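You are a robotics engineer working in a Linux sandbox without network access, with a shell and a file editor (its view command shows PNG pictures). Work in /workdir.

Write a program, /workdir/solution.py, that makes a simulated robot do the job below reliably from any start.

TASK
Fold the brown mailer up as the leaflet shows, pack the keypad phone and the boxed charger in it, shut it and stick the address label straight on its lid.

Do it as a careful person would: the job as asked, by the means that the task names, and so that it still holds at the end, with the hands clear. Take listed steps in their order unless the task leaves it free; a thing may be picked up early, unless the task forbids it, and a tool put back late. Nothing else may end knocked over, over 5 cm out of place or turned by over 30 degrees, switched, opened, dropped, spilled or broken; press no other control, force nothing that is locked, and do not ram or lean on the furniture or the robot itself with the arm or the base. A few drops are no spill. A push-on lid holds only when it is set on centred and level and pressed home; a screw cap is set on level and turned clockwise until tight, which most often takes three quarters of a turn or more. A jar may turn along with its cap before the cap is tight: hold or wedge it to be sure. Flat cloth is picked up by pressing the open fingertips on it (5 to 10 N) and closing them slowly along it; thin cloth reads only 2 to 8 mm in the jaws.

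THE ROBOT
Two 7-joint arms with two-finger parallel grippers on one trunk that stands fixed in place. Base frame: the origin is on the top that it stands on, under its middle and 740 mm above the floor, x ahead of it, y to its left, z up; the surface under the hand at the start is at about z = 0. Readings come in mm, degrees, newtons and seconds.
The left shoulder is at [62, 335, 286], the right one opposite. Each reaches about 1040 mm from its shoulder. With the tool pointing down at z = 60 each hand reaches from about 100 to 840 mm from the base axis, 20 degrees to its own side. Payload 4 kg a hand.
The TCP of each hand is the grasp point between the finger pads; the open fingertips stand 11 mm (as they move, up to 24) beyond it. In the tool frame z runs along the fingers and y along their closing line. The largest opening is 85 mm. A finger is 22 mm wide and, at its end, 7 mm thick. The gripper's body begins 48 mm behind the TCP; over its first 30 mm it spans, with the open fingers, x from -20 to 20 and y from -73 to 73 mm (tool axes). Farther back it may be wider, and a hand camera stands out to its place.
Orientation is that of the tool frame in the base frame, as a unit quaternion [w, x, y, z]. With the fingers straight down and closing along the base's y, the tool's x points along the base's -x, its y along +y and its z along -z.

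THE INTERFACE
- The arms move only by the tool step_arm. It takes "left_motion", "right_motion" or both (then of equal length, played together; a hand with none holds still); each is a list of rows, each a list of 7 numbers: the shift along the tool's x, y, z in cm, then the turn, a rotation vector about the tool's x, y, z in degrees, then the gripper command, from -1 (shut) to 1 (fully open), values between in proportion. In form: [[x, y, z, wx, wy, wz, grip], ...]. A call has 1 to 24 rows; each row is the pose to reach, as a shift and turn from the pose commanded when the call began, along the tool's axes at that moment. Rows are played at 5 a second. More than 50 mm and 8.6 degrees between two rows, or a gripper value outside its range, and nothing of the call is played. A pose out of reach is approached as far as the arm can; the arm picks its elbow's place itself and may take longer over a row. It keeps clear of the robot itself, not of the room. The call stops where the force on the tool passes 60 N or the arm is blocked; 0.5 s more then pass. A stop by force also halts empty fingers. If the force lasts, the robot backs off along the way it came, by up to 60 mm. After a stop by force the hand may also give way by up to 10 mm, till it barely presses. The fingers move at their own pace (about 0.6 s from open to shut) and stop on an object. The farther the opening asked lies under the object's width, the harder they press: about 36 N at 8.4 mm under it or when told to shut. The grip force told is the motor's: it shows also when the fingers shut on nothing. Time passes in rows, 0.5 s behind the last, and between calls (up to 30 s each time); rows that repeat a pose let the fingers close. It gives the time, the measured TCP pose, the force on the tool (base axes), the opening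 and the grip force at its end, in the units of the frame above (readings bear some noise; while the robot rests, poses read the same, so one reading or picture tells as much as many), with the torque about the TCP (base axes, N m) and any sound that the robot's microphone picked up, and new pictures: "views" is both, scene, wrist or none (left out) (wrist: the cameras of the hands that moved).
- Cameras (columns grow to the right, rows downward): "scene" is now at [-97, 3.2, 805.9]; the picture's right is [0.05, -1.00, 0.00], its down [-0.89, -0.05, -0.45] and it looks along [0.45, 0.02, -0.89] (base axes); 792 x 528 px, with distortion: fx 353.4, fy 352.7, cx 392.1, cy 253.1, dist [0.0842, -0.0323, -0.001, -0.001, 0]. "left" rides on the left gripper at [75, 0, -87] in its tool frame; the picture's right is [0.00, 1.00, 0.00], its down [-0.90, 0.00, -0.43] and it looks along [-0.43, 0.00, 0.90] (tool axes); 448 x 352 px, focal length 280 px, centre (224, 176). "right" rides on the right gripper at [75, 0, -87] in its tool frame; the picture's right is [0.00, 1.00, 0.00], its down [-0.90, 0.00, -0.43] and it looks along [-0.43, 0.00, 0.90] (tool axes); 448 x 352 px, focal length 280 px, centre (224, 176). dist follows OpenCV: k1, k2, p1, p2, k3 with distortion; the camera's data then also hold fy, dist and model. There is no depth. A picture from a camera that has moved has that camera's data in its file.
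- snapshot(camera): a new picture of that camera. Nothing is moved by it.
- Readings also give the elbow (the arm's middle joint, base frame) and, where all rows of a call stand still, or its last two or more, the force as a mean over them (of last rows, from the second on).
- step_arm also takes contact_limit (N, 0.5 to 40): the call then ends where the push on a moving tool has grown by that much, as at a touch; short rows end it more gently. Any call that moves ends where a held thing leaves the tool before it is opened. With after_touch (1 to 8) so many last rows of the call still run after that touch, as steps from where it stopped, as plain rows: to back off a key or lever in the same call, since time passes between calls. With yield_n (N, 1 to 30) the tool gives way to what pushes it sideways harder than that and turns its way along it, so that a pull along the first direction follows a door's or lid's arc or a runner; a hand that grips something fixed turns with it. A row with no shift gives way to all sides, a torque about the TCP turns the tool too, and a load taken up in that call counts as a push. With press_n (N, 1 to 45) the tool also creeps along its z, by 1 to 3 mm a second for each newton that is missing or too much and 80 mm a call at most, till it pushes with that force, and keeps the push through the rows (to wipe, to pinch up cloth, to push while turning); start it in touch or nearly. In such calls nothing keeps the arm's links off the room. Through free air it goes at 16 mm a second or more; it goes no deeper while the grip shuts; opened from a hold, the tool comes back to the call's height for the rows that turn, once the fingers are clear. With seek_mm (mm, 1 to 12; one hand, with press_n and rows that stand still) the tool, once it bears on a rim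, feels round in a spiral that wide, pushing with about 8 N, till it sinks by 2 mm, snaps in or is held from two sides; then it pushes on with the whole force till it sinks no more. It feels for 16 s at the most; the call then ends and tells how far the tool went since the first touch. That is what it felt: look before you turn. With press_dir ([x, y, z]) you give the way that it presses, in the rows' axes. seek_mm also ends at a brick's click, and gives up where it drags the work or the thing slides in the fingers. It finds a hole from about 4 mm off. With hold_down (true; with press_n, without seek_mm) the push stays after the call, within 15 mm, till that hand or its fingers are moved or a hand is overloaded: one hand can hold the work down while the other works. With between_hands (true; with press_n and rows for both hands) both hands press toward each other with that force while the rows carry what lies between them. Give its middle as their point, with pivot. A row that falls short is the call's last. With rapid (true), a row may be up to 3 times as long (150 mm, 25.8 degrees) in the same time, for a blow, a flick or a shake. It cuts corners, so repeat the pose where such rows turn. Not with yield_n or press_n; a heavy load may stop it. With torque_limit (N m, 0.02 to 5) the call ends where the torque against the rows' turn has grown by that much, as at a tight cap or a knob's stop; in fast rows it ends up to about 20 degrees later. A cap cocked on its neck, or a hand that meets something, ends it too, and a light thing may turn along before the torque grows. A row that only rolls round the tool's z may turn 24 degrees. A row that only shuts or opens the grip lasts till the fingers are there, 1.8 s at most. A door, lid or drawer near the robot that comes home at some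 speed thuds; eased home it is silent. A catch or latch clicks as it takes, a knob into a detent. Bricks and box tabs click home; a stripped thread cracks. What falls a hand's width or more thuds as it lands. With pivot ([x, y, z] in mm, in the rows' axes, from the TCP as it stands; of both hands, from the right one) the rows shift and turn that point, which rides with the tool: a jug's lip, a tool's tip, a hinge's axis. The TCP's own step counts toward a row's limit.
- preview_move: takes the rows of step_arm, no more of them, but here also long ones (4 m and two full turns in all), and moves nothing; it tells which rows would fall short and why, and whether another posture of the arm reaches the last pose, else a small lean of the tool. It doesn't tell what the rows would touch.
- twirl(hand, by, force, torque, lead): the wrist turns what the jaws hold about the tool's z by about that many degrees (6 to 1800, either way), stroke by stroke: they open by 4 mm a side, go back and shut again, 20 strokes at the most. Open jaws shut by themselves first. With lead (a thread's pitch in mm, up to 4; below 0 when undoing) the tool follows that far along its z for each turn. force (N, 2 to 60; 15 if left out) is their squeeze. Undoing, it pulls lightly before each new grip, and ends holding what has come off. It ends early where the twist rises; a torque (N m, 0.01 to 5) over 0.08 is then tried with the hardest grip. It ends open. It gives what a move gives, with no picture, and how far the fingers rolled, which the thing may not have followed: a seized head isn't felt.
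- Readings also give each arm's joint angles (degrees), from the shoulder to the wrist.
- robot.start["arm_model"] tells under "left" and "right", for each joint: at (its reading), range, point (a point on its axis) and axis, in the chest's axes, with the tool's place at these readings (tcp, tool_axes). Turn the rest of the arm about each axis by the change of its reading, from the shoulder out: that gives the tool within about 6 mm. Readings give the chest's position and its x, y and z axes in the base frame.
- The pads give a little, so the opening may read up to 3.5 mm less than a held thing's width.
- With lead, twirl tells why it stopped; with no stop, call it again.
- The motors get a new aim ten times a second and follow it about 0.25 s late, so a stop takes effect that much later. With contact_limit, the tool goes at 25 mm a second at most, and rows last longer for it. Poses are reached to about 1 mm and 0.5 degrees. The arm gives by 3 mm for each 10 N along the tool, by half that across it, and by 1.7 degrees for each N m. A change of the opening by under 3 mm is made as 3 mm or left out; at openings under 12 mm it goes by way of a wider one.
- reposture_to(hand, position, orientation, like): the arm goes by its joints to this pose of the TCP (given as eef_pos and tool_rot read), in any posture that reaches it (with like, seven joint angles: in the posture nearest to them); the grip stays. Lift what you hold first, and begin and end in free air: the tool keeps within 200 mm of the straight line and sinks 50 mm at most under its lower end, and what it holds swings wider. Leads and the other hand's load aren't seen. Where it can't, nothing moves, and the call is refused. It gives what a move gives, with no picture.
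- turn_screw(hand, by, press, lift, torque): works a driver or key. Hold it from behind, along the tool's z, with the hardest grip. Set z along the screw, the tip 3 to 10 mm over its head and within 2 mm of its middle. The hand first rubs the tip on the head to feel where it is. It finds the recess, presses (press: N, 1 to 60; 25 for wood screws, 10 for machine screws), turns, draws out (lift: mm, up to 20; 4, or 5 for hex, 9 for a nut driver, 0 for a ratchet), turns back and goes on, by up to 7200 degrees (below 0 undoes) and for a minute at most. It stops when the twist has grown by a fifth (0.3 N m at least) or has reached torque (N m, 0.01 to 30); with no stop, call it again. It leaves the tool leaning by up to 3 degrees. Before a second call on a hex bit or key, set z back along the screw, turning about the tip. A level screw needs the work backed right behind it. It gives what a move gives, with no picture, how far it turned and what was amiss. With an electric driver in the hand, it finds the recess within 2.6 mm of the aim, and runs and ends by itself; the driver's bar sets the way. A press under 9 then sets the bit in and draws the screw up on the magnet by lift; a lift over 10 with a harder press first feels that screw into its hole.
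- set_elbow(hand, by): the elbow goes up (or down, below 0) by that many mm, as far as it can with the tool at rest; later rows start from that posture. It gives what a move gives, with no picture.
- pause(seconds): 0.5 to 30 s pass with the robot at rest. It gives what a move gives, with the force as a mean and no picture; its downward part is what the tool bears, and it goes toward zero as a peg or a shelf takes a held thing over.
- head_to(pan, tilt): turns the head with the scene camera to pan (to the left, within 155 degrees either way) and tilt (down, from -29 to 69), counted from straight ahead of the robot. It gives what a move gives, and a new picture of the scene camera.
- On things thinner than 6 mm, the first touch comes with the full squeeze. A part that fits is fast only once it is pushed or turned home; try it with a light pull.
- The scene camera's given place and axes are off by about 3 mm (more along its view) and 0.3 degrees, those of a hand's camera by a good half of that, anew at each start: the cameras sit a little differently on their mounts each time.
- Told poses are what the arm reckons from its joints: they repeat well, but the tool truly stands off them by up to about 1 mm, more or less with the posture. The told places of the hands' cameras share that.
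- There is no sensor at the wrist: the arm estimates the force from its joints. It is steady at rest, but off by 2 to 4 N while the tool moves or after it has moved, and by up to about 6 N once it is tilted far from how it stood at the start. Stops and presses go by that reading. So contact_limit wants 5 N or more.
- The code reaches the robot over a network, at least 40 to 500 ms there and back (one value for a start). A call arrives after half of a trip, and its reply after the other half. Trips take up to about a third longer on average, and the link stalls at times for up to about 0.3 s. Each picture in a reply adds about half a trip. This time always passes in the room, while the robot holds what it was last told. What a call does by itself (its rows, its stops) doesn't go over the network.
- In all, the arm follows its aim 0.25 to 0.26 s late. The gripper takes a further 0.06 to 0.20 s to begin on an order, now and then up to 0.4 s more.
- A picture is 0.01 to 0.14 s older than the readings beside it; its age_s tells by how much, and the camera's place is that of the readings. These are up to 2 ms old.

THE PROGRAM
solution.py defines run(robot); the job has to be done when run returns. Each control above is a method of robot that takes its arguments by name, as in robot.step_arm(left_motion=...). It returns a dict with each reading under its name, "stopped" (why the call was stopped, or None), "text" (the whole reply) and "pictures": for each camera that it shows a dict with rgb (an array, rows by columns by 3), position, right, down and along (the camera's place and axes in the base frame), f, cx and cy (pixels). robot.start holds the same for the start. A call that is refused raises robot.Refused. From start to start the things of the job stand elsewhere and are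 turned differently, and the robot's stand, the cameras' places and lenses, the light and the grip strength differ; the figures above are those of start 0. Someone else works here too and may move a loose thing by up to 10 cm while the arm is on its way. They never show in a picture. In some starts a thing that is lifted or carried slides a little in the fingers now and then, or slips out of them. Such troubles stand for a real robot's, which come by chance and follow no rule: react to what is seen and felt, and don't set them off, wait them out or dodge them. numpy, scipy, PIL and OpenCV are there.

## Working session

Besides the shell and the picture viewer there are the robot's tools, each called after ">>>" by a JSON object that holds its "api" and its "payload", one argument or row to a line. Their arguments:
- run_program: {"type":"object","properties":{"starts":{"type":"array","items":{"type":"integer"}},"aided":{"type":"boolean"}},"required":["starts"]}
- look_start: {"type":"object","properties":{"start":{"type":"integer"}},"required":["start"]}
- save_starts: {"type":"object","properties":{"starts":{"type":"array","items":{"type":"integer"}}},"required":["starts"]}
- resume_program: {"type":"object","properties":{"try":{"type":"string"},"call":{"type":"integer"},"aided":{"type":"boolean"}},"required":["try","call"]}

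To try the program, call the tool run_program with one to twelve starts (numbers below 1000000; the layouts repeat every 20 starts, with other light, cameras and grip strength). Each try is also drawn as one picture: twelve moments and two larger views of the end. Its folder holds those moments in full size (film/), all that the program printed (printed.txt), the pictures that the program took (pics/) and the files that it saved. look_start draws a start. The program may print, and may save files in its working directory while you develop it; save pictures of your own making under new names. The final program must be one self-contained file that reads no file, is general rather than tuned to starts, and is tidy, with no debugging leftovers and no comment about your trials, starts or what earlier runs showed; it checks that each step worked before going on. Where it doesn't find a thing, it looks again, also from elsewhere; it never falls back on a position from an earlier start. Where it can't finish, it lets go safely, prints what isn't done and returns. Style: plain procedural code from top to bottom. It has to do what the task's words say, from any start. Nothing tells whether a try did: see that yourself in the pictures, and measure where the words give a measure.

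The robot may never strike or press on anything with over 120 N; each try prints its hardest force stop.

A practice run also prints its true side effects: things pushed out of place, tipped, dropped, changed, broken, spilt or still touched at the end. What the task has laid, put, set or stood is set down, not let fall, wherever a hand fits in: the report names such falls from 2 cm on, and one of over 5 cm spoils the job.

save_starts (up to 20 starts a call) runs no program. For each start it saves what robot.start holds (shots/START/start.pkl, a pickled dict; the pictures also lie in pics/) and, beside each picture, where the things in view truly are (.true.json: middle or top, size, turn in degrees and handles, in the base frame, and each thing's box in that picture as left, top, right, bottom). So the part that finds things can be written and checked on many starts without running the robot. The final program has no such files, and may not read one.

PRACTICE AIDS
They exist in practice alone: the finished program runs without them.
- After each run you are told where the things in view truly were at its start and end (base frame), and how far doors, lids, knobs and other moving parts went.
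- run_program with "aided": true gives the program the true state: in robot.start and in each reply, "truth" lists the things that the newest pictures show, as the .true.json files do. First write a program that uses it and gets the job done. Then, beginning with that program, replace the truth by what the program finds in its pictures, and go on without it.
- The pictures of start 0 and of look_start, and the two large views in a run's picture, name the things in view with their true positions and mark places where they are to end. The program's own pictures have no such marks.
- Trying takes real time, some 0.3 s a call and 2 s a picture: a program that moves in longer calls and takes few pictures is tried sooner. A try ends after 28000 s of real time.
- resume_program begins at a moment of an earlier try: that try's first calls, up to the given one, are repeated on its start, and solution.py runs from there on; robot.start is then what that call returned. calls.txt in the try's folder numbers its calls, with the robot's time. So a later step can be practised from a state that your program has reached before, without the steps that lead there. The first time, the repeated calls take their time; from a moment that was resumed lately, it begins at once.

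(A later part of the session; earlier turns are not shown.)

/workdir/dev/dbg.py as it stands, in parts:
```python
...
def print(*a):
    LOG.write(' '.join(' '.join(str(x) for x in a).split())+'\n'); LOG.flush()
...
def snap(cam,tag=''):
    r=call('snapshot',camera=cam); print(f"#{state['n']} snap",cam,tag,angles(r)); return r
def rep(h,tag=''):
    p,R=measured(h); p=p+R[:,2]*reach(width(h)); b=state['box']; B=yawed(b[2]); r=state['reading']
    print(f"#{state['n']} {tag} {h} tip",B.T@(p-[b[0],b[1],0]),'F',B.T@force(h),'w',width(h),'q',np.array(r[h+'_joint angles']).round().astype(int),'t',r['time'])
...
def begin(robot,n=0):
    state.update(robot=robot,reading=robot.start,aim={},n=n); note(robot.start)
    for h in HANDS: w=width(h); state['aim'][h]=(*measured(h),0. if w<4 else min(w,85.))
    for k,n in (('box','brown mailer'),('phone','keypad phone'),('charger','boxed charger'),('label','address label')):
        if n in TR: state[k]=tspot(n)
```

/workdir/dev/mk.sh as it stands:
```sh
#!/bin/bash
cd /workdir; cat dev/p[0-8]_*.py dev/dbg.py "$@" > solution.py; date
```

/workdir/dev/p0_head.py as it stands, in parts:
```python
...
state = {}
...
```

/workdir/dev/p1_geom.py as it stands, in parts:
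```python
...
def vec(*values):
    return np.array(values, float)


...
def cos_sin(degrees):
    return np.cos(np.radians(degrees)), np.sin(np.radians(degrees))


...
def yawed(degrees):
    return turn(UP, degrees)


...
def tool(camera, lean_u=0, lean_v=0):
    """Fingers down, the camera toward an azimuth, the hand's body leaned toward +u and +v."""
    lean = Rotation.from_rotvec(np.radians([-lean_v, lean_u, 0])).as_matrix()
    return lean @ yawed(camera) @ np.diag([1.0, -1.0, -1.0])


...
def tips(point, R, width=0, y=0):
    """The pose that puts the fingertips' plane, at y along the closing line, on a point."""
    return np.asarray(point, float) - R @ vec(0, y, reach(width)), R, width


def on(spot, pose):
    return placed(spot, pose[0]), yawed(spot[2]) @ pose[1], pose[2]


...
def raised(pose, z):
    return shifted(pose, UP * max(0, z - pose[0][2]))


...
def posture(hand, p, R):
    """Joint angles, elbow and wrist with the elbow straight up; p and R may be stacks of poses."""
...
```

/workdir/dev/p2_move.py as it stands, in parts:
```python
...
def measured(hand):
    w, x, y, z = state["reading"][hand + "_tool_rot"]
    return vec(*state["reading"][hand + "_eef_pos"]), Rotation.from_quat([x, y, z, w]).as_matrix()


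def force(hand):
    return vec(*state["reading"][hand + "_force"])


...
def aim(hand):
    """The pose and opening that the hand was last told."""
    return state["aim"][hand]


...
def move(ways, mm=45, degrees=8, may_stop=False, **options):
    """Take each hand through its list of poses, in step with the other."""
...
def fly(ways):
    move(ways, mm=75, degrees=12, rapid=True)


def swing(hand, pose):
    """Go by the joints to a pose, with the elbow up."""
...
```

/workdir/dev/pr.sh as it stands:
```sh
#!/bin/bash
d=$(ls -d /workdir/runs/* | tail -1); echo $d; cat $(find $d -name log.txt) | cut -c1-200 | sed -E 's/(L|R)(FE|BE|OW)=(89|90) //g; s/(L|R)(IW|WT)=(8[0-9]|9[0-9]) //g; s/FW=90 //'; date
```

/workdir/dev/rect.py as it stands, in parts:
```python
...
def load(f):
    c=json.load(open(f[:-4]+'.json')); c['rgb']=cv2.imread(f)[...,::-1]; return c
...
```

```bash
cd /workdir && cat dev/dbg.py dev/e6.py dev/e18.py dev/e19.py dev/e20.py; cat shots/1/pics/000_scene.true.json | head -c 3000
```

```text
import time
np.set_printoptions(precision=1,suppress=True,linewidth=200)
LOG=open('log.txt','w'); T0=time.time(); TR={}
def print(*a):
    LOG.write(' '.join(' '.join(str(x) for x in a).split())+'\n'); LOG.flush()
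_call=call
def call(control,**k):
    r=_call(control,**k); state['n']=state.get('n',0)+1; note(r)
    extra=[l for l in r.get('text','').split('\n') if l and not l.startswith(('time','left_','right_','chest','head','left joints','right joints','stops so far','hardest'))]
    if extra and control!='snapshot': print(f"#{state['n']} {control}",extra)
    if control=='reposture_to': print(f"#{state['n']} swing",k['hand'],'t',r['time'])
    return r
def note(r):
    for e in r.get('truth') or []: TR[e['name'].replace('brown mailer ','')]=e
def angles(r):
    t=r.get('truth') or []
    ab=lambda n:''.join(w[0] for w in n.split()[2:]).upper() if len(n.split())>3 else n.split()[2]
    s=' '.join(f"{ab(e['name'])}={e['now']:.0f}" for e in sorted(t,key=lambda e:e['name']) if 'now' in e and abs(e['now'])>1.4)
    for e in t:
        if e['name']=='brown mailer': s+=f" | {e['centre']} {e['yaw']} t{e['tilt']}"
    return s
def snap(cam,tag=''):
    r=call('snapshot',camera=cam); print(f"#{state['n']} snap",cam,tag,angles(r)); return r
def rep(h,tag=''):
    p,R=measured(h); p=p+R[:,2]*reach(width(h)); b=state['box']; B=yawed(b[2]); r=state['reading']
    print(f"#{state['n']} {tag} {h} tip",B.T@(p-[b[0],b[1],0]),'F',B.T@force(h),'w',width(h),'q',np.array(r[h+'_joint angles']).round().astype(int),'t',r['time'])
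def tspot(n): e=TR[n]; return (*e['centre'][:2],e['yaw'])
def truebox():
    state['box']=tspot('brown mailer')
def loose_solids():
    return [block(state[n],SIZES[n]) for n in SIZES if n in state]
SIZES={'phone':(112,47,16),'charger':(74,44,24)}
def begin(robot,n=0):
    state.update(robot=robot,reading=robot.start,aim={},n=n); note(robot.start)
    for h in HANDS: w=width(h); state['aim'][h]=(*measured(h),0. if w<4 else min(w,85.))
    for k,n in (('box','brown mailer'),('phone','keypad phone'),('charger','boxed charger'),('label','address label')):
        if n in TR: state[k]=tspot(n)
MATS=[(324,0,-45),(436,84,0),(420,36,0),(384,-28,0),(428,28,0),(428,224,0),(432,-168,0),(400,68,-45),(440,24,0),(432,-68,0),(432,24,0),(432,-68,0),(440,-76,0),(428,-72,0),(428,-76,0),(440,24,0),(436,24,0),(432,-172,0),(428,-76,0),(440,124,0)]
def run(robot):
    begin(robot); state['mat']=MATS[{400:16,214:0,315:19,434:8,347:6}[state['box'][0]]]
    for h in HANDS: swing(h,rest_pose(h)); rep(h)
    move({h:[rest_pose(h)] for h in HANDS}); snap('scene'); snap('left'); snap('right'); state['charger']=tspot('boxed charger'); state['phone']=tspot('keypad phone'); truebox()
    plan=max(map(plan_end,ENDS),key=lambda p:p[0]); first=plan[1]
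    raise_end(plan); truebox(); print('CALL',state['n'])
    slide(choose_spot(0,range(-45,31,15),RIMS['blank'],lid_stances()),RIMS[first],first); truebox(); print('CALL',state['n'])
    raise_end(plan_end([n for n in ENDS if n!=first][0])); truebox(); print('CALL',state['n'])
    raise_lid(); truebox(); print('CALL',state['n'])
    slide(choose_spot(90,range(-30,21,10),RIMS['lid up'],side_stances()),RIMS['lid up'],'front wall'); snap('scene'); print('CALL',state['n'])
def lab(tag):
    snap('left',tag); e=TR['address label']; print('   label',e['centre'],e['yaw'],e['tilt'],e['foot_top_z'],{k:v for k,v in e.items() if k not in('name','centre','size','yaw','tilt','foot_top_z')})
def run(robot):
    begin(robot); state['mat']=(436,84,0); L=state['label']; h='right'; R=tool(0,0,-20)
    def P(y,z,w,R=R):
        fwd=R[:,1]*np.sign(R[1,1]); return on(L,tips(vec(0,y,z)+fwd*w/2,R,w))
    swing(h,raised(P(-58,62,60),200))
    swing('left',(vec(420,20,250),tool(0,0,30),0))
    move({h:[raised(P(-58,62,60),110),P(-58,62,60)],'left':[(vec(430,-90,130),tool(0,0,62),85)]}); lab('behind'); snap(h)
    for y,z,w in ((-42,62,60),(-39,68,50),(-35,74,30),(-29,78,16)):
        move({h:[P(y,z,w)]},mm=3,may_stop=True); lab(str((y,z,w))); rep(h)
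    move({h:[P(-27,79,0)]},may_stop=True); lab('shut'); rep(h); snap(h)
    for y,z in ((-20,95),(-5,115),(15,140),(30,165),(30,190)):
        move({h:[P(y,z,0)]},mm=5,may_stop=True); lab(str((y,z))); rep(h)
    snap(h); pause(1); lab('still')
def lab(tag):
    snap('left',tag); e=TR['address label']; f=TR.get('label feeder',{}); print('   label',e['centre'],e['yaw'],e['tilt'],e['foot_top_z'],'feeder',f.get('centre'),f.get('tilt'))
def run(robot):
    begin(robot,13); state['mat']=(436,84,0); L=(433,-237,-90); state['box']=L; h='right'; R=tool(0,0,-20)
    def P(y,z,w,R=R):
        fwd=R[:,1]*np.sign(R[1,1]); return on(L,tips(vec(0,y,z)+fwd*w/2,R,w))
    move({h:[P(-24,81,13)]},may_stop=True)
    move({h:[P(-18.5,82,0)]},may_stop=True); lab('shut'); rep(h)
    for k in range(1,9):
        move({h:[P(-18.5-3*k,82,0)]},mm=3,may_stop=True); lab(str(k)); rep(h)
        if np.linalg.norm(force(h))>25: break
    snap(h)
def lab(tag):
    snap('right',tag); e=TR['address label']; f=TR.get('label feeder',{}); print('   label',e['centre'],e['yaw'],e['tilt'],e['foot_top_z'],'feeder',f.get('centre'),f.get('tilt'))
def run(robot):
    begin(robot); state['mat']=(436,84,0); L=state['label']; state['box']=L; h='left'
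    az,inc=225,10; c,s=cos_sin(az)
    R=min((tool(az+k,(90-inc)*c,(90-inc)*s) for k in (90,-90)),key=lambda R:abs(posture(h,*on(L,tips([0,-32,75],R))[:2])[0][6]))
    P=lambda x,y,z,w: on(L,tips([x,y,z],R,w))
    print(posture(h,*P(0,-32,75,0)[:2])[0])
    swing('right',(vec(430,-400,170),tool(0,0,-45),0))
    swing(h,P(-40,-75,150,30))
    move({h:[P(-40,-75,75,30),P(0,-32,75,30)]},mm=20); lab('around'); rep(h); snap(h)
    move({h:[P(0,-32,75,0)]},may_stop=True); lab('shut'); rep(h); print('CALL',state['n'])
    for k in range(1,9):
        move({h:[P(0,-32-3*k,75,0)]},mm=3,may_stop=True); lab(str(k)); rep(h)
        if np.linalg.norm(force(h))>11: break
    snap(h)
{"time_s": 0.0, "things": [{"name": "brown mailer", "centre": [349.0, 45.0, 2.0], "size": [196.0, 108.0, 3.0], "yaw": 157.0, "tilt": 0, "foot_top_z": [0.0, 3.0], "box": [371, 218, 457, 303]}, {"name": "keypad phone", "centre": [338.0, 489.0, 8.0], "size": [112.0, 47.0, 16.0], "yaw": 8.0, "tilt": 0, "foot_top_z": [0.0, 16.0], "box": [213, 207, 245, 251]}, {"name": "brown mailer inside", "top": [347.0, 42.0, 3.0], "size": [152.0, 81.0], "yaw": 157.0}, {"name": "boxed charger", "centre": [409.0, 345.0, 12.0], "size": [74.0, 44.0, 24.0], "yaw": 83.0, "tilt": 0, "foot_top_z": [0.0, 24.0], "box": [279, 200, 317, 227]}, {"name": "address label", "centre": [433.0, -237.0, 75.0], "size": [110.0, 92.0, 0.0], "yaw": -90.0, "tilt": 0, "foot_top_z": [74.0, 76.0], "box": [525, 210, 579, 255]}, {"name": "brown mailer back wall", "centre": [315.0, -33.0, 2.0], "moves": "turns", "axis": [-0.92, 0.39, 0.0], "pivot": [328.0, -4.0, 2.0], "now": -0.0, "shut_open": [90.0, 0.0], "box": [412, 241, 480, 318]}, {"name": "brown mailer left back ear", "centre": [425.0, -79.0, 2.0], "handles": [[443.0, -82.0, 2.0]], "moves": "turns",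 "axis": [-0.39, -0.92, 0.0], "pivot": [402.0, -71.0, 2.0], "now": 0.0, "shut_open": [90.0, 0.0], "box": [457, 227, 483, 253]}, {"name": "brown mailer left outer wall", "centre": [469.0, -6.0, 2.0], "moves": "turns", "axis": [-0.39, -0.92, 0.0], "pivot": [439.0, 7.0, 2.0], "now": -0.0, "shut_open": [90.0, 0.0], "box": [418, 201, 470, 240]}, {"name": "brown mailer front wall", "centre": [382.0, 124.0, 2.0], "moves": "turns", "axis": [0.92, -0.39, 0.0], "pivot": [370.0, 95.0, 2.0], "now": 0.0, "shut_open": [90.0, 0.0], "box": [350, 207, 417, 276]}, {"name": "brown mailer left wall top", "centre": [501.0, -19.0, 2.0], "moves": "turns", "axis": [-0.39, -0.92, 0.0], "pivot": [497.0, -18.0, 2.0], "now": 0.0, "shut_open": [90.0, 0.0], "box": [433, 200, 470, 221]}, {"name": "brown mailer left front ear", "centre": [491.0, 76.0, 2.0], "handles": [[506.0, 65.0, 2.0]], "moves": "turns", "axis": [-0.39, -0.92, 0.0], "pivot": [470.0, 87.0, 2.0], "now": -0.0, "shut_open": [90.0, 0.0], "box": [397, 198, 427, 219]}, {"name": "brown mailer lid", "centre": [282.0, -111.0, 2.0], "moves": "turns", "axis": [-0.92, 0.39, 0.0], "pivot": [303.0, -62.0, 2.0], "now": -0.0, "shut_open": [90.0, 0.0], "box": [438, 256, 520, 343]}, {"name": "brown mailer left lid wing", "centre": [384.0, -154.0, 2.0], "handles": [[401.0, -173.0, 2.0]], "moves": "turns", "axis": [-0.39, -0.92, 0.0], "pivot": [363.0, -143.0, 2.0], "now": 0.0, "shut_open": [90.0, 0.0], "box": [479, 250, 519, 278]}, {"name": "brown mailer left inner wall", "centre": [532.0, -33.0, 2.0], "handles": [[554.0, -42.0, 2.0]], "moves": "turns", "axis": [-0.39, -0.92, 0.0], "pivot": [504.0, -21.0, 2.0], "now": 0.0, "shut_open": [90.0, 0.0], "box": [434, 191, 481, 219]}, {"name": "brown mailer right back ear", "centre": [207.0, 15.0, 2.0], "handles":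 [[192.0, 25.0, 2.0]], "moves": "turns", "axis": [0.39, 0.92, 0.0], "pivo
```

View /workdir/start0/pics/000_scene.png

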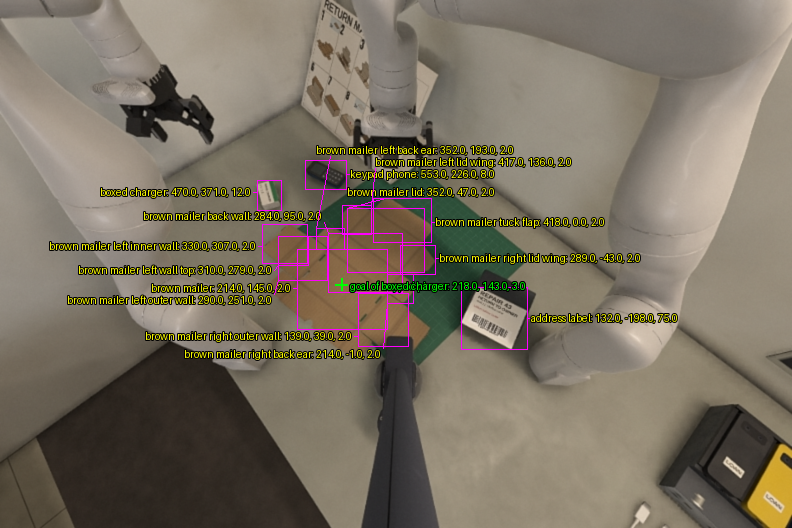

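```bash
cd /workdir && ls runs | tail -8; ls runs/040_start1 runs/040_start1/pics runs/038_start1/pics | head -100; cat runs/040_start1/log.txt | cut -c1-220; cat runs/040_start1/printed.txt; cat dev/mont.py
```

```text
033_start19
034_start19
035_start19
036_start19
037_start1
038_start1
039_start1
040_start1
runs/038_start1/pics:
000_left.json
000_left.png
000_right.json
000_right.png
000_scene.json
000_scene.png
006_left.json
006_left.png
007_right.json
007_right.png
009_left.json
009_left.png
012_left.json
012_left.png
014_left.json
014_left.png
016_left.json
016_left.png
018_left.json
018_left.png
019_right.json
019_right.png
022_left.json
022_left.png
024_left.json
024_left.png
026_left.json
026_left.png
029_left.json
029_left.png
031_left.json
031_left.png
032_right.json
032_right.png
034_left.json
034_left.png

runs/040_start1:
calls.txt
film
film.png
log.txt
pics
printed.txt
solution.py

runs/040_start1/pics:
000_left.json
000_left.png
000_right.json
000_right.png
000_scene.json
000_scene.png
005_right.json
005_right.png
006_left.json
006_left.png
008_right.json
008_right.png
010_right.json
010_right.png
013_right.json
013_right.png
015_right.json
015_right.png
016_left.json
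016_left.png
[ 72. 67.9 0. 119.2 153.4 86.3 86.8]
#1 swing right t 4.6
#2 swing left t 11.4
#4 snap right around | [349.0, 45.0, 2.0] 157.0 t0
label [433.0, -237.0, 75.0] -90.0 0 [74.0, 76.0] feeder [470.0, -237.0, 38.0] 0
#4 left tip [ 0.1 -31.7 75.3] F [-0.4 -2.4 -2.4] w 29.7 q [ 75 68 4 119 153 84 84] t 13.4
#5 snap left | [349.0, 45.0, 2.0] 157.0 t0
#7 snap right shut | [349.0, 45.0, 2.0] 157.0 t0
label [433.0, -237.0, 77.0] -90.0 0 [74.0, 81.0] feeder [470.0, -237.0, 38.0] 0
#7 left tip [ 0.2 -31.1 76.3] F [-1.6 -0.6 -3.3] w 2.8 q [ 75 68 3 119 152 86 83] t 14.8
CALL 7
#9 snap right 1 | [349.0, 45.0, 2.0] 157.0 t0
label [433.0, -237.0, 77.0] -90.0 0 [74.0, 81.0] feeder [470.0, -237.0, 38.0] 0
#9 left tip [ 0.1 -31.1 76.2] F [ 2.2 3.6 -3.9] w 2.8 q [ 75 68 3 119 152 86 83] t 15.6
#11 snap right 2 | [349.0, 45.0, 2.0] 157.0 t0
label [433.0, -237.0, 77.0] -90.0 0 [74.0, 81.0] feeder [470.0, -237.0, 38.0] 0
#11 left tip [ 0.1 -31. 76.2] F [ 1.5 7.8 -4.3] w 2.8 q [ 75 68 3 119 152 86 83] t 16.4
#13 snap right 3 | [349.0, 45.0, 2.0] 157.0 t0
label [433.0, -237.0, 77.0] -89.0 0 [74.0, 81.0] feeder [470.0, -237.0, 38.0] 0
#13 left tip [ 0.1 -31.2 76.3] F [ 5.1 12.4 -4.6] w 2.8 q [ 75 68 3 119 152 86 83] t 17.3
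#14 snap left | [349.0, 45.0, 2.0] 157.0 t0
import cv2, numpy as np, glob, sys
# usage: mont.py run pattern cols scale [start:stop:step]
run,pat,cols,sc=sys.argv[1],sys.argv[2],int(sys.argv[3]),float(sys.argv[4])
d=sorted(glob.glob('/workdir/runs/*'))[-1] if run=='last' else glob.glob(f'/workdir/runs/{run}*')[0]
f=sorted(glob.glob(f'{d}/{pat}'))
if len(sys.argv)>5 and sys.argv[5]!='-':
    a=sys.argv[5]
    f=[f[int(i)] for i in a.split(',')] if ':' not in a else f[slice(*[int(x) if x else None for x in a.split(':')])]
crop=[int(x) for x in sys.argv[6].split(',')] if len(sys.argv)>6 else None
ims=[]
for x in f:
    im=cv2.imread(x)
    if crop: im=im[crop[1]:crop[3],crop[0]:crop[2]]
    im=cv2.convertScaleAbs(im,alpha=min(2.2,200/max(1,np.percentile(im,95))))
    im=cv2.resize(im,None,fx=sc,fy=sc,interpolation=cv2.INTER_CUBIC if sc>1 else cv2.INTER_AREA)
    if ims and im.shape!=ims[0].shape: im=cv2.resize(im,ims[0].shape[1::-1])
    cv2.putText(im,x.split('/')[-1][:-4],(4,14),0,0.5,(0,255,255),1); ims.append(im)
while len(ims)%cols: ims.append(ims[0]*0)
cv2.imwrite('/workdir/tmp/a.png',np.vstack([np.hstack(ims[i:i+cols]) for i in range(0,len(ims),cols)]))
print(d,len(f))
```

```bash
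cd /workdir && python3 dev/mont.py 040 'pics/0[01][0-9]_[rl]*.png' 3 1.2 2,3,4,5,7,8
```

```text
/workdir/runs/040_start1 6
```

View /workdir/tmp/a.png

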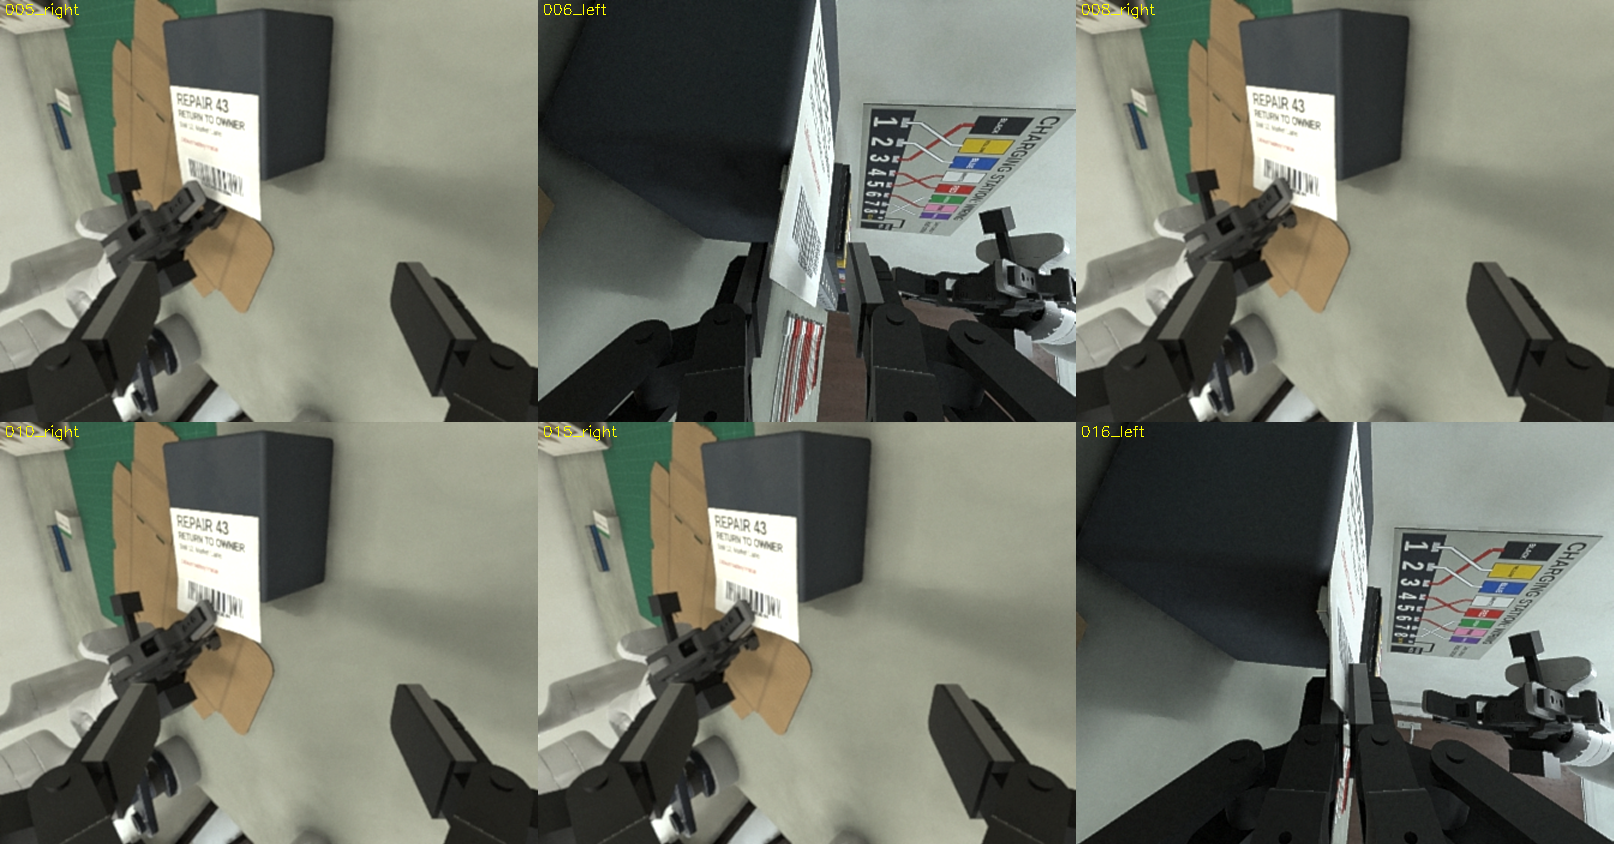

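```bash
cd /workdir && cat runs/038_start1/log.txt | cut -c1-200; cat runs/038_start1/printed.txt; cat runs/039_start1/log.txt | cut -c1-200; python3 dev/mont.py 038 'pics/*_left.png' 4 0.9 1:13; cat runs/038_start1/calls.txt | head -50
```

```text
#1 swing right t 13.6
#2 swing left t 21.9
#4 snap left behind | [349.0, 45.0, 2.0] 157.0 t0
label [433.0, -237.0, 75.0] -90.0 0 [74.0, 76.0] {}
#5 snap right | [349.0, 45.0, 2.0] 157.0 t0
#7 snap left (-42, 62, 60) | [349.0, 45.0, 2.0] 157.0 t0
label [433.0, -237.0, 75.0] -90.0 0 [74.0, 76.0] {}
#7 right tip [-175.1 232.4 72.1] F [0.9 1.2 1.6] w 59.8 q [ 33 22 16 139 24 1 -133] t 25.9
#9 snap left (-39, 68, 50) | [349.0, 45.0, 2.0] 157.0 t0
label [433.0, -237.0, 79.0] -90.0 0 [74.0, 83.0] {}
#9 right tip [-172.1 232.8 76.8] F [0.7 1.2 0.3] w 50.4 q [ 33 21 15 138 24 3 -133] t 27.1
#11 snap left (-35, 74, 30) | [349.0, 45.0, 2.0] 157.0 t0
label [433.0, -237.0, 83.0] -90.0 0 [74.0, 92.0] {}
#11 right tip [-168.6 234.8 78.9] F [ 1.5 -0.1 -0.7] w 30.1 q [ 34 19 16 139 24 4 -133] t 28.4
#13 snap left (-29, 78, 16) | [349.0, 45.0, 2.0] 157.0 t0
label [433.0, -237.0, 86.0] -90.0 0 [74.0, 97.0] {}
#13 right tip [-166.8 236. 81.2] F [2.3 1.1 2.4] w 16.4 q [ 34 18 16 139 24 4 -133] t 29.7
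#15 snap left shut | [349.0, 45.0, 2.0] 157.0 t0
label [432.0, -237.0, 89.0] -90.0 0 [74.0, 104.0] {}
#15 right tip [-169.4 234.5 84.9] F [-8. 0.3 8.5] w 0.3 q [ 36 18 18 140 24 3 -133] t 31.1
#16 snap right | [349.0, 45.0, 2.0] 157.0 t0
#18 snap left (-20, 95) | [349.0, 45.0, 2.0] 157.0 t0
label [432.0, -238.0, 93.0] -90.0 2 [77.0, 109.0] {}
#18 right tip [-169.9 234.8 89.4] F [ -4.1 -1.9 -15. ] w 0.3 q [ 31 17 13 138 22 7 -131] t 32.6
#20 snap left (-5, 115) | [349.0, 45.0, 2.0] 157.0 t0
label [445.0, -238.0, 108.0] -90.0 15 [85.0, 131.0] {}
#20 right tip [-182. 229.9 111.5] F [ -2.4 0.4 -15.5] w 0.3 q [ 26 14 8 134 19 14 -126] t 34.2
#22 snap left (15, 140) | [349.0, 45.0, 2.0] 157.0 t0
label [462.0, -238.0, 123.0] -89.0 36 [90.0, 156.0] {}
#22 right tip [-200.1 222.2 136.2] F [ -2.5 -0.6 -17.4] w 0.3 q [ 22 13 4 128 15 21 -121] t 36.3
#24 snap left (30, 165) | [349.0, 45.0, 2.0] 157.0 t0
label [475.0, -238.0, 144.0] -90.0 51 [105.0, 183.0] {}
#24 right tip [-215. 215.6 163.3] F [ -1.8 0.5 -22.7] w 0.3 q [ 20 11 3 123 11 27 -116] t 38.3
#26 snap left (30, 190) | [349.0, 45.0, 2.0] 157.0 t0
label [476.0, -238.0, 171.0] -90.0 51 [132.0, 210.0] {}
#26 right tip [-215.1 215.4 190. ] F [ -0.6 0.4 -21.9] w 0.3 q [ 20 8 2 121 10 33 -114] t 40.7
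#27 snap right | [349.0, 45.0, 2.0] 157.0 t0
#29 snap left still | [349.0, 45.0, 2.0] 157.0 t0
label [473.0, -238.0, 169.0] -90.0 56 [128.0, 209.0] {}
#16 snap left shut | [349.0, 45.0, 2.0] 157.0 t0
label [433.0, -237.0, 89.0] -90.0 0 [74.0, 105.0] feeder [470.0, -237.0, 38.0] 0
#16 right tip [ -0.5 -17.7 81.9] F [-1.3 -2.1 1.1] w 0.3 q [ 32 19 14 138 23 5 -132] t 32.3
#18 snap left 1 | [349.0, 45.0, 2.0] 157.0 t0
label [433.0, -237.0, 89.0] -90.0 0 [74.0, 105.0] feeder [470.0, -237.0, 38.0] 0
#18 right tip [ -0.6 -17.7 81.8] F [-2.9 0.4 1. ] w 0.3 q [ 33 19 15 139 23 4 -132] t 33.2
#20 snap left 2 | [349.0, 45.0, 2.0] 157.0 t0
label [433.0, -237.0, 89.0] -90.0 0 [74.0, 104.0] feeder [470.0, -237.0, 38.0] 0
#20 right tip [ -0.6 -17.8 81.8] F [0.4 6.3 0.4] w 0.3 q [ 35 19 17 139 24 4 -133] t 34.0
#22 snap left 3 | [349.0, 45.0, 2.0] 157.0 t0
label [432.0, -237.0, 89.0] -89.0 0 [74.0, 104.0] feeder [469.0, -237.0, 38.0] 0
#22 right tip [ -0.5 -19. 81.7] F [ 0.3 12.7 0.7] w 0.3 q [ 35 19 17 140 24 3 -133] t 34.8
#24 snap left 4 | [349.0, 45.0, 2.0] 157.0 t0
label [429.0, -237.0, 89.0] -90.0 0 [74.0, 104.0] feeder [466.0, -237.0, 38.0] 0
#24 right tip [ -0.8 -21.9 81.9] F [ 0.1 14.1 1. ] w 0.3 q [ 37 19 19 140 24 2 -133] t 35.7
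#26 snap left 5 | [349.0, 45.0, 2.0] 157.0 t0
label [423.0, -237.0, 89.0] -90.0 0 [74.0, 105.0] feeder [460.0, -237.0, 38.0] 0
#26 right tip [ -0.5 -27.8 82. ] F [0.1 8.9 1. ] w 0.3 q [ 37 18 19 141 23 3 -133] t 36.5
#28 snap left 6 | [349.0, 45.0, 2.0] 157.0 t0
label [423.0, -237.0, 89.0] -90.0 0 [74.0, 104.0] feeder [460.0, -237.0, 38.0] 0
#28 right tip [ -0.5 -28. 82. ] F [-1.1 9.6 1.1] w 0.3 q [ 38 18 20 141 24 2 -134] t 37.4
#30 snap left 7 | [348.0, 46.0, 2.0] 157.0 t0
label [420.0, -237.0, 89.0] -90.0 0 [74.0, 104.0] feeder [457.0, -237.0, 38.0] 0
#30 right tip [ -0.6 -31.1 82.2] F [ 0.3 11.1 1.9] w 0.3 q [ 39 18 21 142 24 2 -134] t 38.2
#32 snap left 8 | [348.0, 46.0, 2.0] 156.0 t0
label [417.0, -237.0, 89.0] -90.0 0 [74.0, 104.0] feeder [454.0, -237.0, 38.0] 0
#32 right tip [ -0.8 -33.4 82.1] F [ 0.5 11.6 2.9] w 0.3 q [ 40 18 21 142 23 2 -134] t 39.0
#33 snap right | [348.0, 46.0, 2.0] 156.0 t0
/workdir/runs/038_start1 12
1 13.6 s reposture_to
2 21.9 s reposture_to
3 24.0 s step_arm
4 24.0 s snapshot
5 24.1 s snapshot
6 25.9 s step_arm
7 25.9 s snapshot
8 27.1 s step_arm
9 27.2 s snapshot
10 28.4 s step_arm
11 28.4 s snapshot
12 29.7 s step_arm
13 29.8 s snapshot
14 31.1 s step_arm
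15 31.1 s snapshot
16 31.2 s snapshot
17 32.6 s step_arm
18 32.6 s snapshot
19 34.2 s step_arm
20 34.3 s snapshot
21 36.3 s step_arm
22 36.3 s snapshot
23 38.3 s step_arm
24 38.3 s snapshot
25 40.7 s step_arm
26 40.8 s snapshot
27 40.9 s snapshot
28 42.4 s pause
29 42.5 s snapshot
```

View /workdir/tmp/a.png

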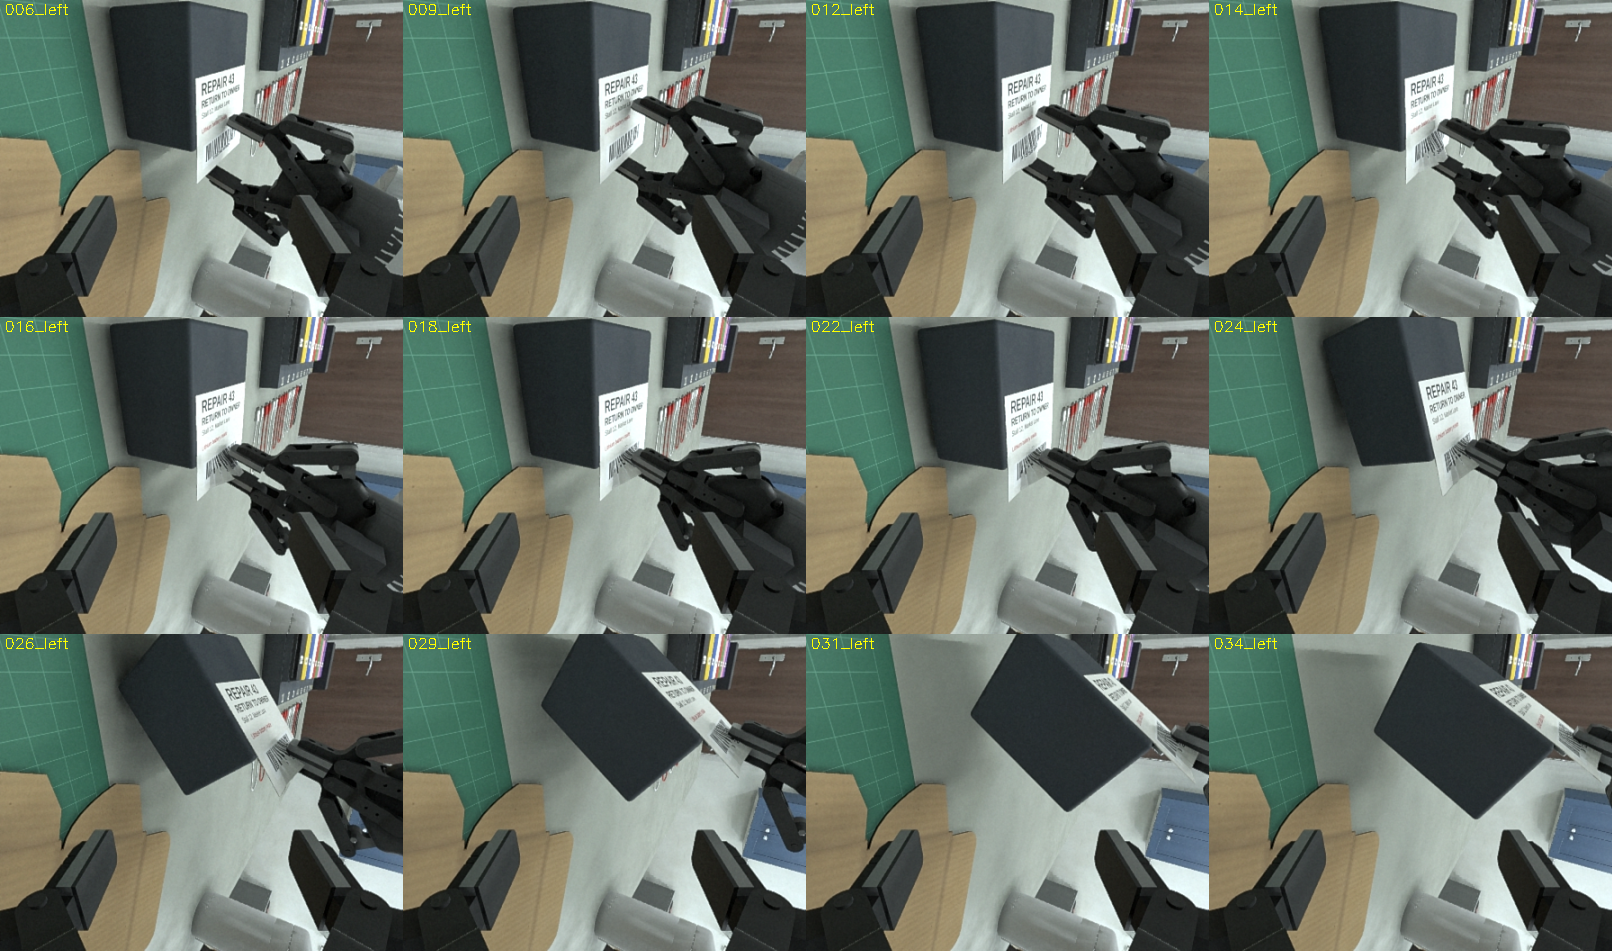

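```bash
cd /workdir && cat > dev/e21.py <<'EOF'
def lab(tag,cam='right'):
    snap(cam,tag); e=TR['address label']; f=TR.get('label feeder',{}); print('   label',e['centre'],e['yaw'],e['tilt'],e['foot_top_z'],'feeder',f.get('centre'),f.get('tilt'))
def run(robot):
    begin(robot,7); state['mat']=(436,84,0); L=(433,-237,-90); state['box']=L; h='left'
    p0,R0=measured(h); state['aim'][h]=(p0,R0,0.); B=yawed(L[2])
    R=tool(90,0,15)
    fly({'right':[raised(aim('right'),200)]})
    swing('right',on(L,tips([0,78,130],R)))
    move({'right':[on(L,tips([0,78,90],R))]}); move({'right':[on(L,tips([0,76,62],R))]},mm=7); rep('right','hold'); lab('hold')
    print('CALL',state['n'])
    for name,d in (('up',(0,0,1)),('out',(0,-1,0)),('upout',(0,-.7,.7)),('side',(1,0,0)),('down',(0,-.5,-.8))):
        for k in range(1,14):
            move({h:[(p0+B@vec(*d)*4*k,R0,0.)]},mm=4,may_stop=True); rep(h,name+str(k))
            if np.linalg.norm(force(h))>30: break
        lab(name)
        if k==13: return
        move({h:[(p0,R0,0.)]},mm=10,may_stop=True)
EOF
dev/mk.sh dev/e21.py
```

```text
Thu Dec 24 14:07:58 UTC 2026
```

>>> {"api": "resume_program", "payload": {
  "try": "040_start1",
  "call": 7,
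  "aided": true
}}

```text
start 1: the program ran to its end; ended at 35 s after 19 calls; force stops 0; side effects: post label feed is still touched; post label is still touched; picture: runs/041_start1/film.png
truly, at the start (base frame, mm): brown mailer middle [349.0, 45.0, 2.0], turned 157.0 degrees; keypad phone middle [338.0, 489.0, 8.0], turned 8.0 degrees; brown mailer inside top [347.0, 42.0, 3.0], turned 157.0 degrees; boxed charger middle [409.0, 345.0, 12.0], turned 83.0 degrees; address label middle [433.0, -237.0, 75.0], turned -90.0 degrees; brown mailer back wall middle [315.0, -33.0, 2.0], turned to -0.0 degrees (shut 90.0, open 0.0); brown mailer left back ear middle [425.0, -79.0, 2.0], turned to 0.0 degrees (shut 90.0, open 0.0); brown mailer left outer wall middle [469.0, -6.0, 2.0], turned to -0.0 degrees (shut 90.0, open 0.0); brown mailer front wall middle [382.0, 124.0, 2.0], turned to 0.0 degrees (shut 90.0, open 0.0); brown mailer left wall top middle [501.0, -19.0, 2.0], turned to 0.0 degrees (shut 90.0, open 0.0); brown mailer left front ear middle [491.0, 76.0, 2.0], turned to -0.0 degrees (shut 90.0, open 0.0); brown mailer lid middle [282.0, -111.0, 2.0], turned to -0.0 degrees (shut 90.0, open 0.0); brown mailer left lid wing middle [384.0, -154.0, 2.0], turned to 0.0 degrees (shut 90.0, open 0.0); brown mailer left inner wall middle [532.0, -33.0, 2.0], turned to 0.0 degrees (shut 90.0, open 0.0); brown mailer right back ear middle [207.0, 15.0, 2.0], turned to 0.0 degrees (shut 90.0, open 0.0); leaflet middle [641.0, 465.0, 133.0], turned -90.0 degrees
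truly, at the end (base frame, mm): brown mailer middle [349.0, 45.0, 2.0], turned 157.0 degrees; keypad phone middle [338.0, 489.0, 8.0], turned 8.0 degrees; brown mailer inside top [347.0, 42.0, 3.0], turned 157.0 degrees; boxed charger middle [409.0, 345.0, 12.0], turned 83.0 degrees; address label middle [437.0, -234.0, 96.0], turned -91.0 degrees; label feeder middle [465.0, -233.0, 51.0], turned -91.0 degrees; brown mailer left lid wing middle [384.0, -154.0, 2.0], turned to 0.0 degrees (shut 90.0, open 0.0); brown mailer tuck flap middle [251.0, -184.0, 2.0], turned to -0.0 degrees (shut 90.0, open 0.0); brown mailer left back ear middle [425.0, -79.0, 2.0], turned to 0.0 degrees (shut 90.0, open 0.0); brown mailer lid middle [282.0, -111.0, 2.0], turned to -0.0 degrees (shut 90.0, open 0.0); brown mailer back wall middle [315.0, -33.0, 2.0], turned to -0.0 degrees (shut 90.0, open 0.0); brown mailer left inner wall middle [532.0, -33.0, 2.0], turned to 0.0 degrees (shut 90.0, open 0.0); brown mailer left wall top middle [501.0, -19.0, 2.0], turned to 0.0 degrees (shut 90.0, open 0.0); brown mailer left outer wall middle [469.0, -6.0, 2.0], turned to -0.0 degrees (shut 90.0, open 0.0); brown mailer right lid wing middle [181.0, -67.0, 2.0], turned to 0.0 degrees (shut 90.0, open 0.0); brown mailer right back ear middle [207.0, 15.0, 2.0], turned to 0.0 degrees (shut 90.0, open 0.0)
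truly, parts that move: brown mailer back wall turns from 90 (shut) to 0 (open) degrees: -0 at the start, -0 to -0 on the way, -0 at the end; brown mailer left back ear turns from 90 (shut) to 0 (open) degrees: 0 at the start, 0 to 0 on the way, 0 at the end; brown mailer left outer wall turns from 90 (shut) to 0 (open) degrees: -0 at the start, -0 to -0 on the way, -0 at the end; brown mailer front wall turns from 90 (shut) to 0 (open) degrees: 0 at the start, 0 to 0 on the way, 0 at the end; brown mailer left wall top turns from 90 (shut) to 0 (open) degrees: 0 at the start, 0 to 0 on the way, 0 at the end; brown mailer left front ear turns from 90 (shut) to 0 (open) degrees: -0 at the start, -0 to -0 on the way, -0 at the end; brown mailer lid turns from 90 (shut) to 0 (open) degrees: -0 at the start, -0 to -0 on the way, -0 at the end; brown mailer left lid wing turns from 90 (shut) to 0 (open) degrees: 0 at the start, 0 to 0 on the way, 0 at the end
```

```bash
cd /workdir && dev/pr.sh
```

```text
/workdir/runs/041_start1
#9 swing right t 19.5
#11 hold right tip [-0.2 77.7 77.7] F [ 4.2 -8.6 31.9] w 0.0 q [10 44 0 83 -3 67 -8] t 22.4
#12 snap right hold | [349.0, 45.0, 2.0] 157.0 t0
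label [433.0, -237.0, 77.0] -90.0 0 [74.0, 81.0] feeder [470.0, -237.0, 38.0] 0
CALL 12
#13 up1 left tip [ 0.1 -31.2 76.8] F [ 0.4 1.7 -7.5] w 2.8 q [ 74 68 3 119 153 85 83] t 23.2
#14 up2 left tip [ 0.1 -31.5 76.8] F [ 3.5 4.5 -13.2] w 2.8 q [ 74 67 3 119 153 84 83] t 24.0
#15 up3 left tip [ -0.1 -30.8 78.5] F [ 4.7 5.4 -17. ] w 3.5 q [ 74 67 3 120 153 84 83] t 24.7
#16 up4 left tip [ 0. -29.3 80.6] F [ 7.5 7.7 -19.7] w 3.5 q [ 74 66 4 120 153 83 83] t 25.5
#17 up5 left tip [ -0.1 -28.2 82.4] F [ 8.6 9.2 -23.4] w 3.5 q [ 74 66 4 120 154 82 84] t 26.2
#18 up6 left tip [ -0.3 -28.6 82.1] F [ 8.7 9.7 -23.8] w 3.8 q [ 74 65 4 120 154 81 84] t 27.0
#19 up7 left tip [ -0.6 -28.2 82.7] F [ 9. 9.9 -22.6] w 3.8 q [ 74 64 4 120 154 80 84] t 27.8
#20 up8 left tip [ -1.6 -28.5 83.4] F [ 9.4 11.1 -22. ] w 4.5 q [ 74 64 4 120 154 79 84] t 28.5
#21 up9 left tip [ -2.2 -28.6 84. ] F [ 9. 10.9 -23.5] w 4.5 q [ 74 63 4 121 154 78 84] t 29.3
#22 up10 left tip [ -2.5 -28.7 84.1] F [ 9. 11. -22.5] w 4.9 q [ 74 63 4 121 154 78 84] t 30.0
#23 up11 left tip [ -3.7 -28.7 84.5] F [ 10.8 13.1 -23.6] w 4.9 q [ 74 62 4 121 154 77 84] t 30.8
#24 step_arm ['stopped in row 1 (left hand): the arm was blocked; the commanded pose is now the measured one']
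#24 up12 left tip [ -5.3 -31.3 80.3] F [ -0. -2.4 -10. ] w 3.8 q [ 73 62 3 121 155 77 84] t 32.0
#25 up13 left tip [ -4.1 -26.7 102.1] F [ 3.5 6.7 -19.4] w 3.5 q [ 75 60 4 122 152 75 85] t 35.0
#26 snap right up | [349.0, 45.0, 2.0] 157.0 t0
label [437.0, -234.0, 96.0] -91.0 12 [84.0, 109.0] feeder [465.0, -233.0, 51.0] 12
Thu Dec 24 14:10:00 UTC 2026
```

>>> {"api": "save_starts", "payload": {
  "starts": [21,41,61,81,101]
}}

```text
shots/21: start.pkl, pics/000_scene.true.json, pics/000_right.true.json, pics/000_left.true.json
shots/41: start.pkl, pics/000_scene.true.json, pics/000_right.true.json, pics/000_left.true.json
shots/61: start.pkl, pics/000_scene.true.json, pics/000_right.true.json, pics/000_left.true.json
shots/81: start.pkl, pics/000_scene.true.json, pics/000_right.true.json, pics/000_left.true.json
shots/101: start.pkl, pics/000_scene.true.json, pics/000_right.true.json, pics/000_left.true.json
```

```bash
cd /workdir && cat dev/p[0-8]_*.py > tmp/mod.py && cat > tmp/t.py <<'EOF'
import pickle,sys
exec(open('/workdir/tmp/mod.py').read())
np.set_printoptions(precision=1,suppress=True)
for s in (1,21,41,61,81,101):
    d=pickle.load(open(f'/workdir/shots/{s}/start.pkl','rb')); print(s,d['pictures']['scene']['f'],d['left_eef_pos'])
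L=(433,-237,-90)
for az in (180,200,225):
  for inc in (0,5,10):
    c,s=cos_sin(az)
    for k in (90,-90):
        R=tool(az+k,(90-inc)*c,(90-inc)*s); print(az,inc,k,posture('left',*on(L,tips([-30,-35,75],R))[:2])[0])
EOF
python3 tmp/t.py
```

```text
1 397.7 [438.6, 321.0, 258.2]
21 320.0 [420.1, 344.4, 299.0]
41 407.1 [488.6, 454.2, 277.3]
61 333.0 [398.4, 369.4, 339.7]
81 313.4 [446.1, 379.1, 312.4]
101 401.6 [551.4, 516.1, 239.3]
180 0 90 [  31.    75.9    0.   106.7 -121.    91.3  -87.8]
180 0 -90 [  31.    75.9    0.   106.7 -121.    91.3   92.2]
180 5 90 [  31.2   71.7    0.   109.2 -121.2   85.5  -89.3]
180 5 -90 [  31.2   71.7    0.   109.2 -121.2   85.5   90.7]
180 10 90 [  31.6   67.5    0.   111.  -121.4   79.2  -91.3]
180 10 -90 [  31.6   67.5    0.   111.  -121.4   79.2   88.7]
200 0 90 [  44.9   77.9    0.   119.8 -153.8  106.   -82.3]
200 0 -90 [  44.9   77.9    0.   119.8 -153.8  106.    97.7]
200 5 90 [  45.    73.4    0.   122.5 -154.8   99.5  -83.2]
200 5 -90 [  45.    73.4    0.   122.5 -154.8   99.5   96.8]
200 10 90 [  45.3   68.7    0.   124.5 -155.7   92.   -84.5]
200 10 -90 [  45.3   68.7    0.   124.5 -155.7   92.    95.5]
225 0 90 [ 71.3  77.8   0.  119.6 152.6 105.6 -97.9]
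225 0 -90 [ 71.3  77.8   0.  119.6 152.6 105.6  82.1]
225 5 90 [ 71.2  73.4   0.  122.3 153.6  99.  -96.9]
225 5 -90 [ 71.2  73.4   0.  122.3 153.6  99.   83.1]
225 10 90 [ 70.9  68.7   0.  124.2 154.5  91.6 -95.6]
225 10 -90 [ 70.9  68.7   0.  124.2 154.5  91.6  84.4]
```

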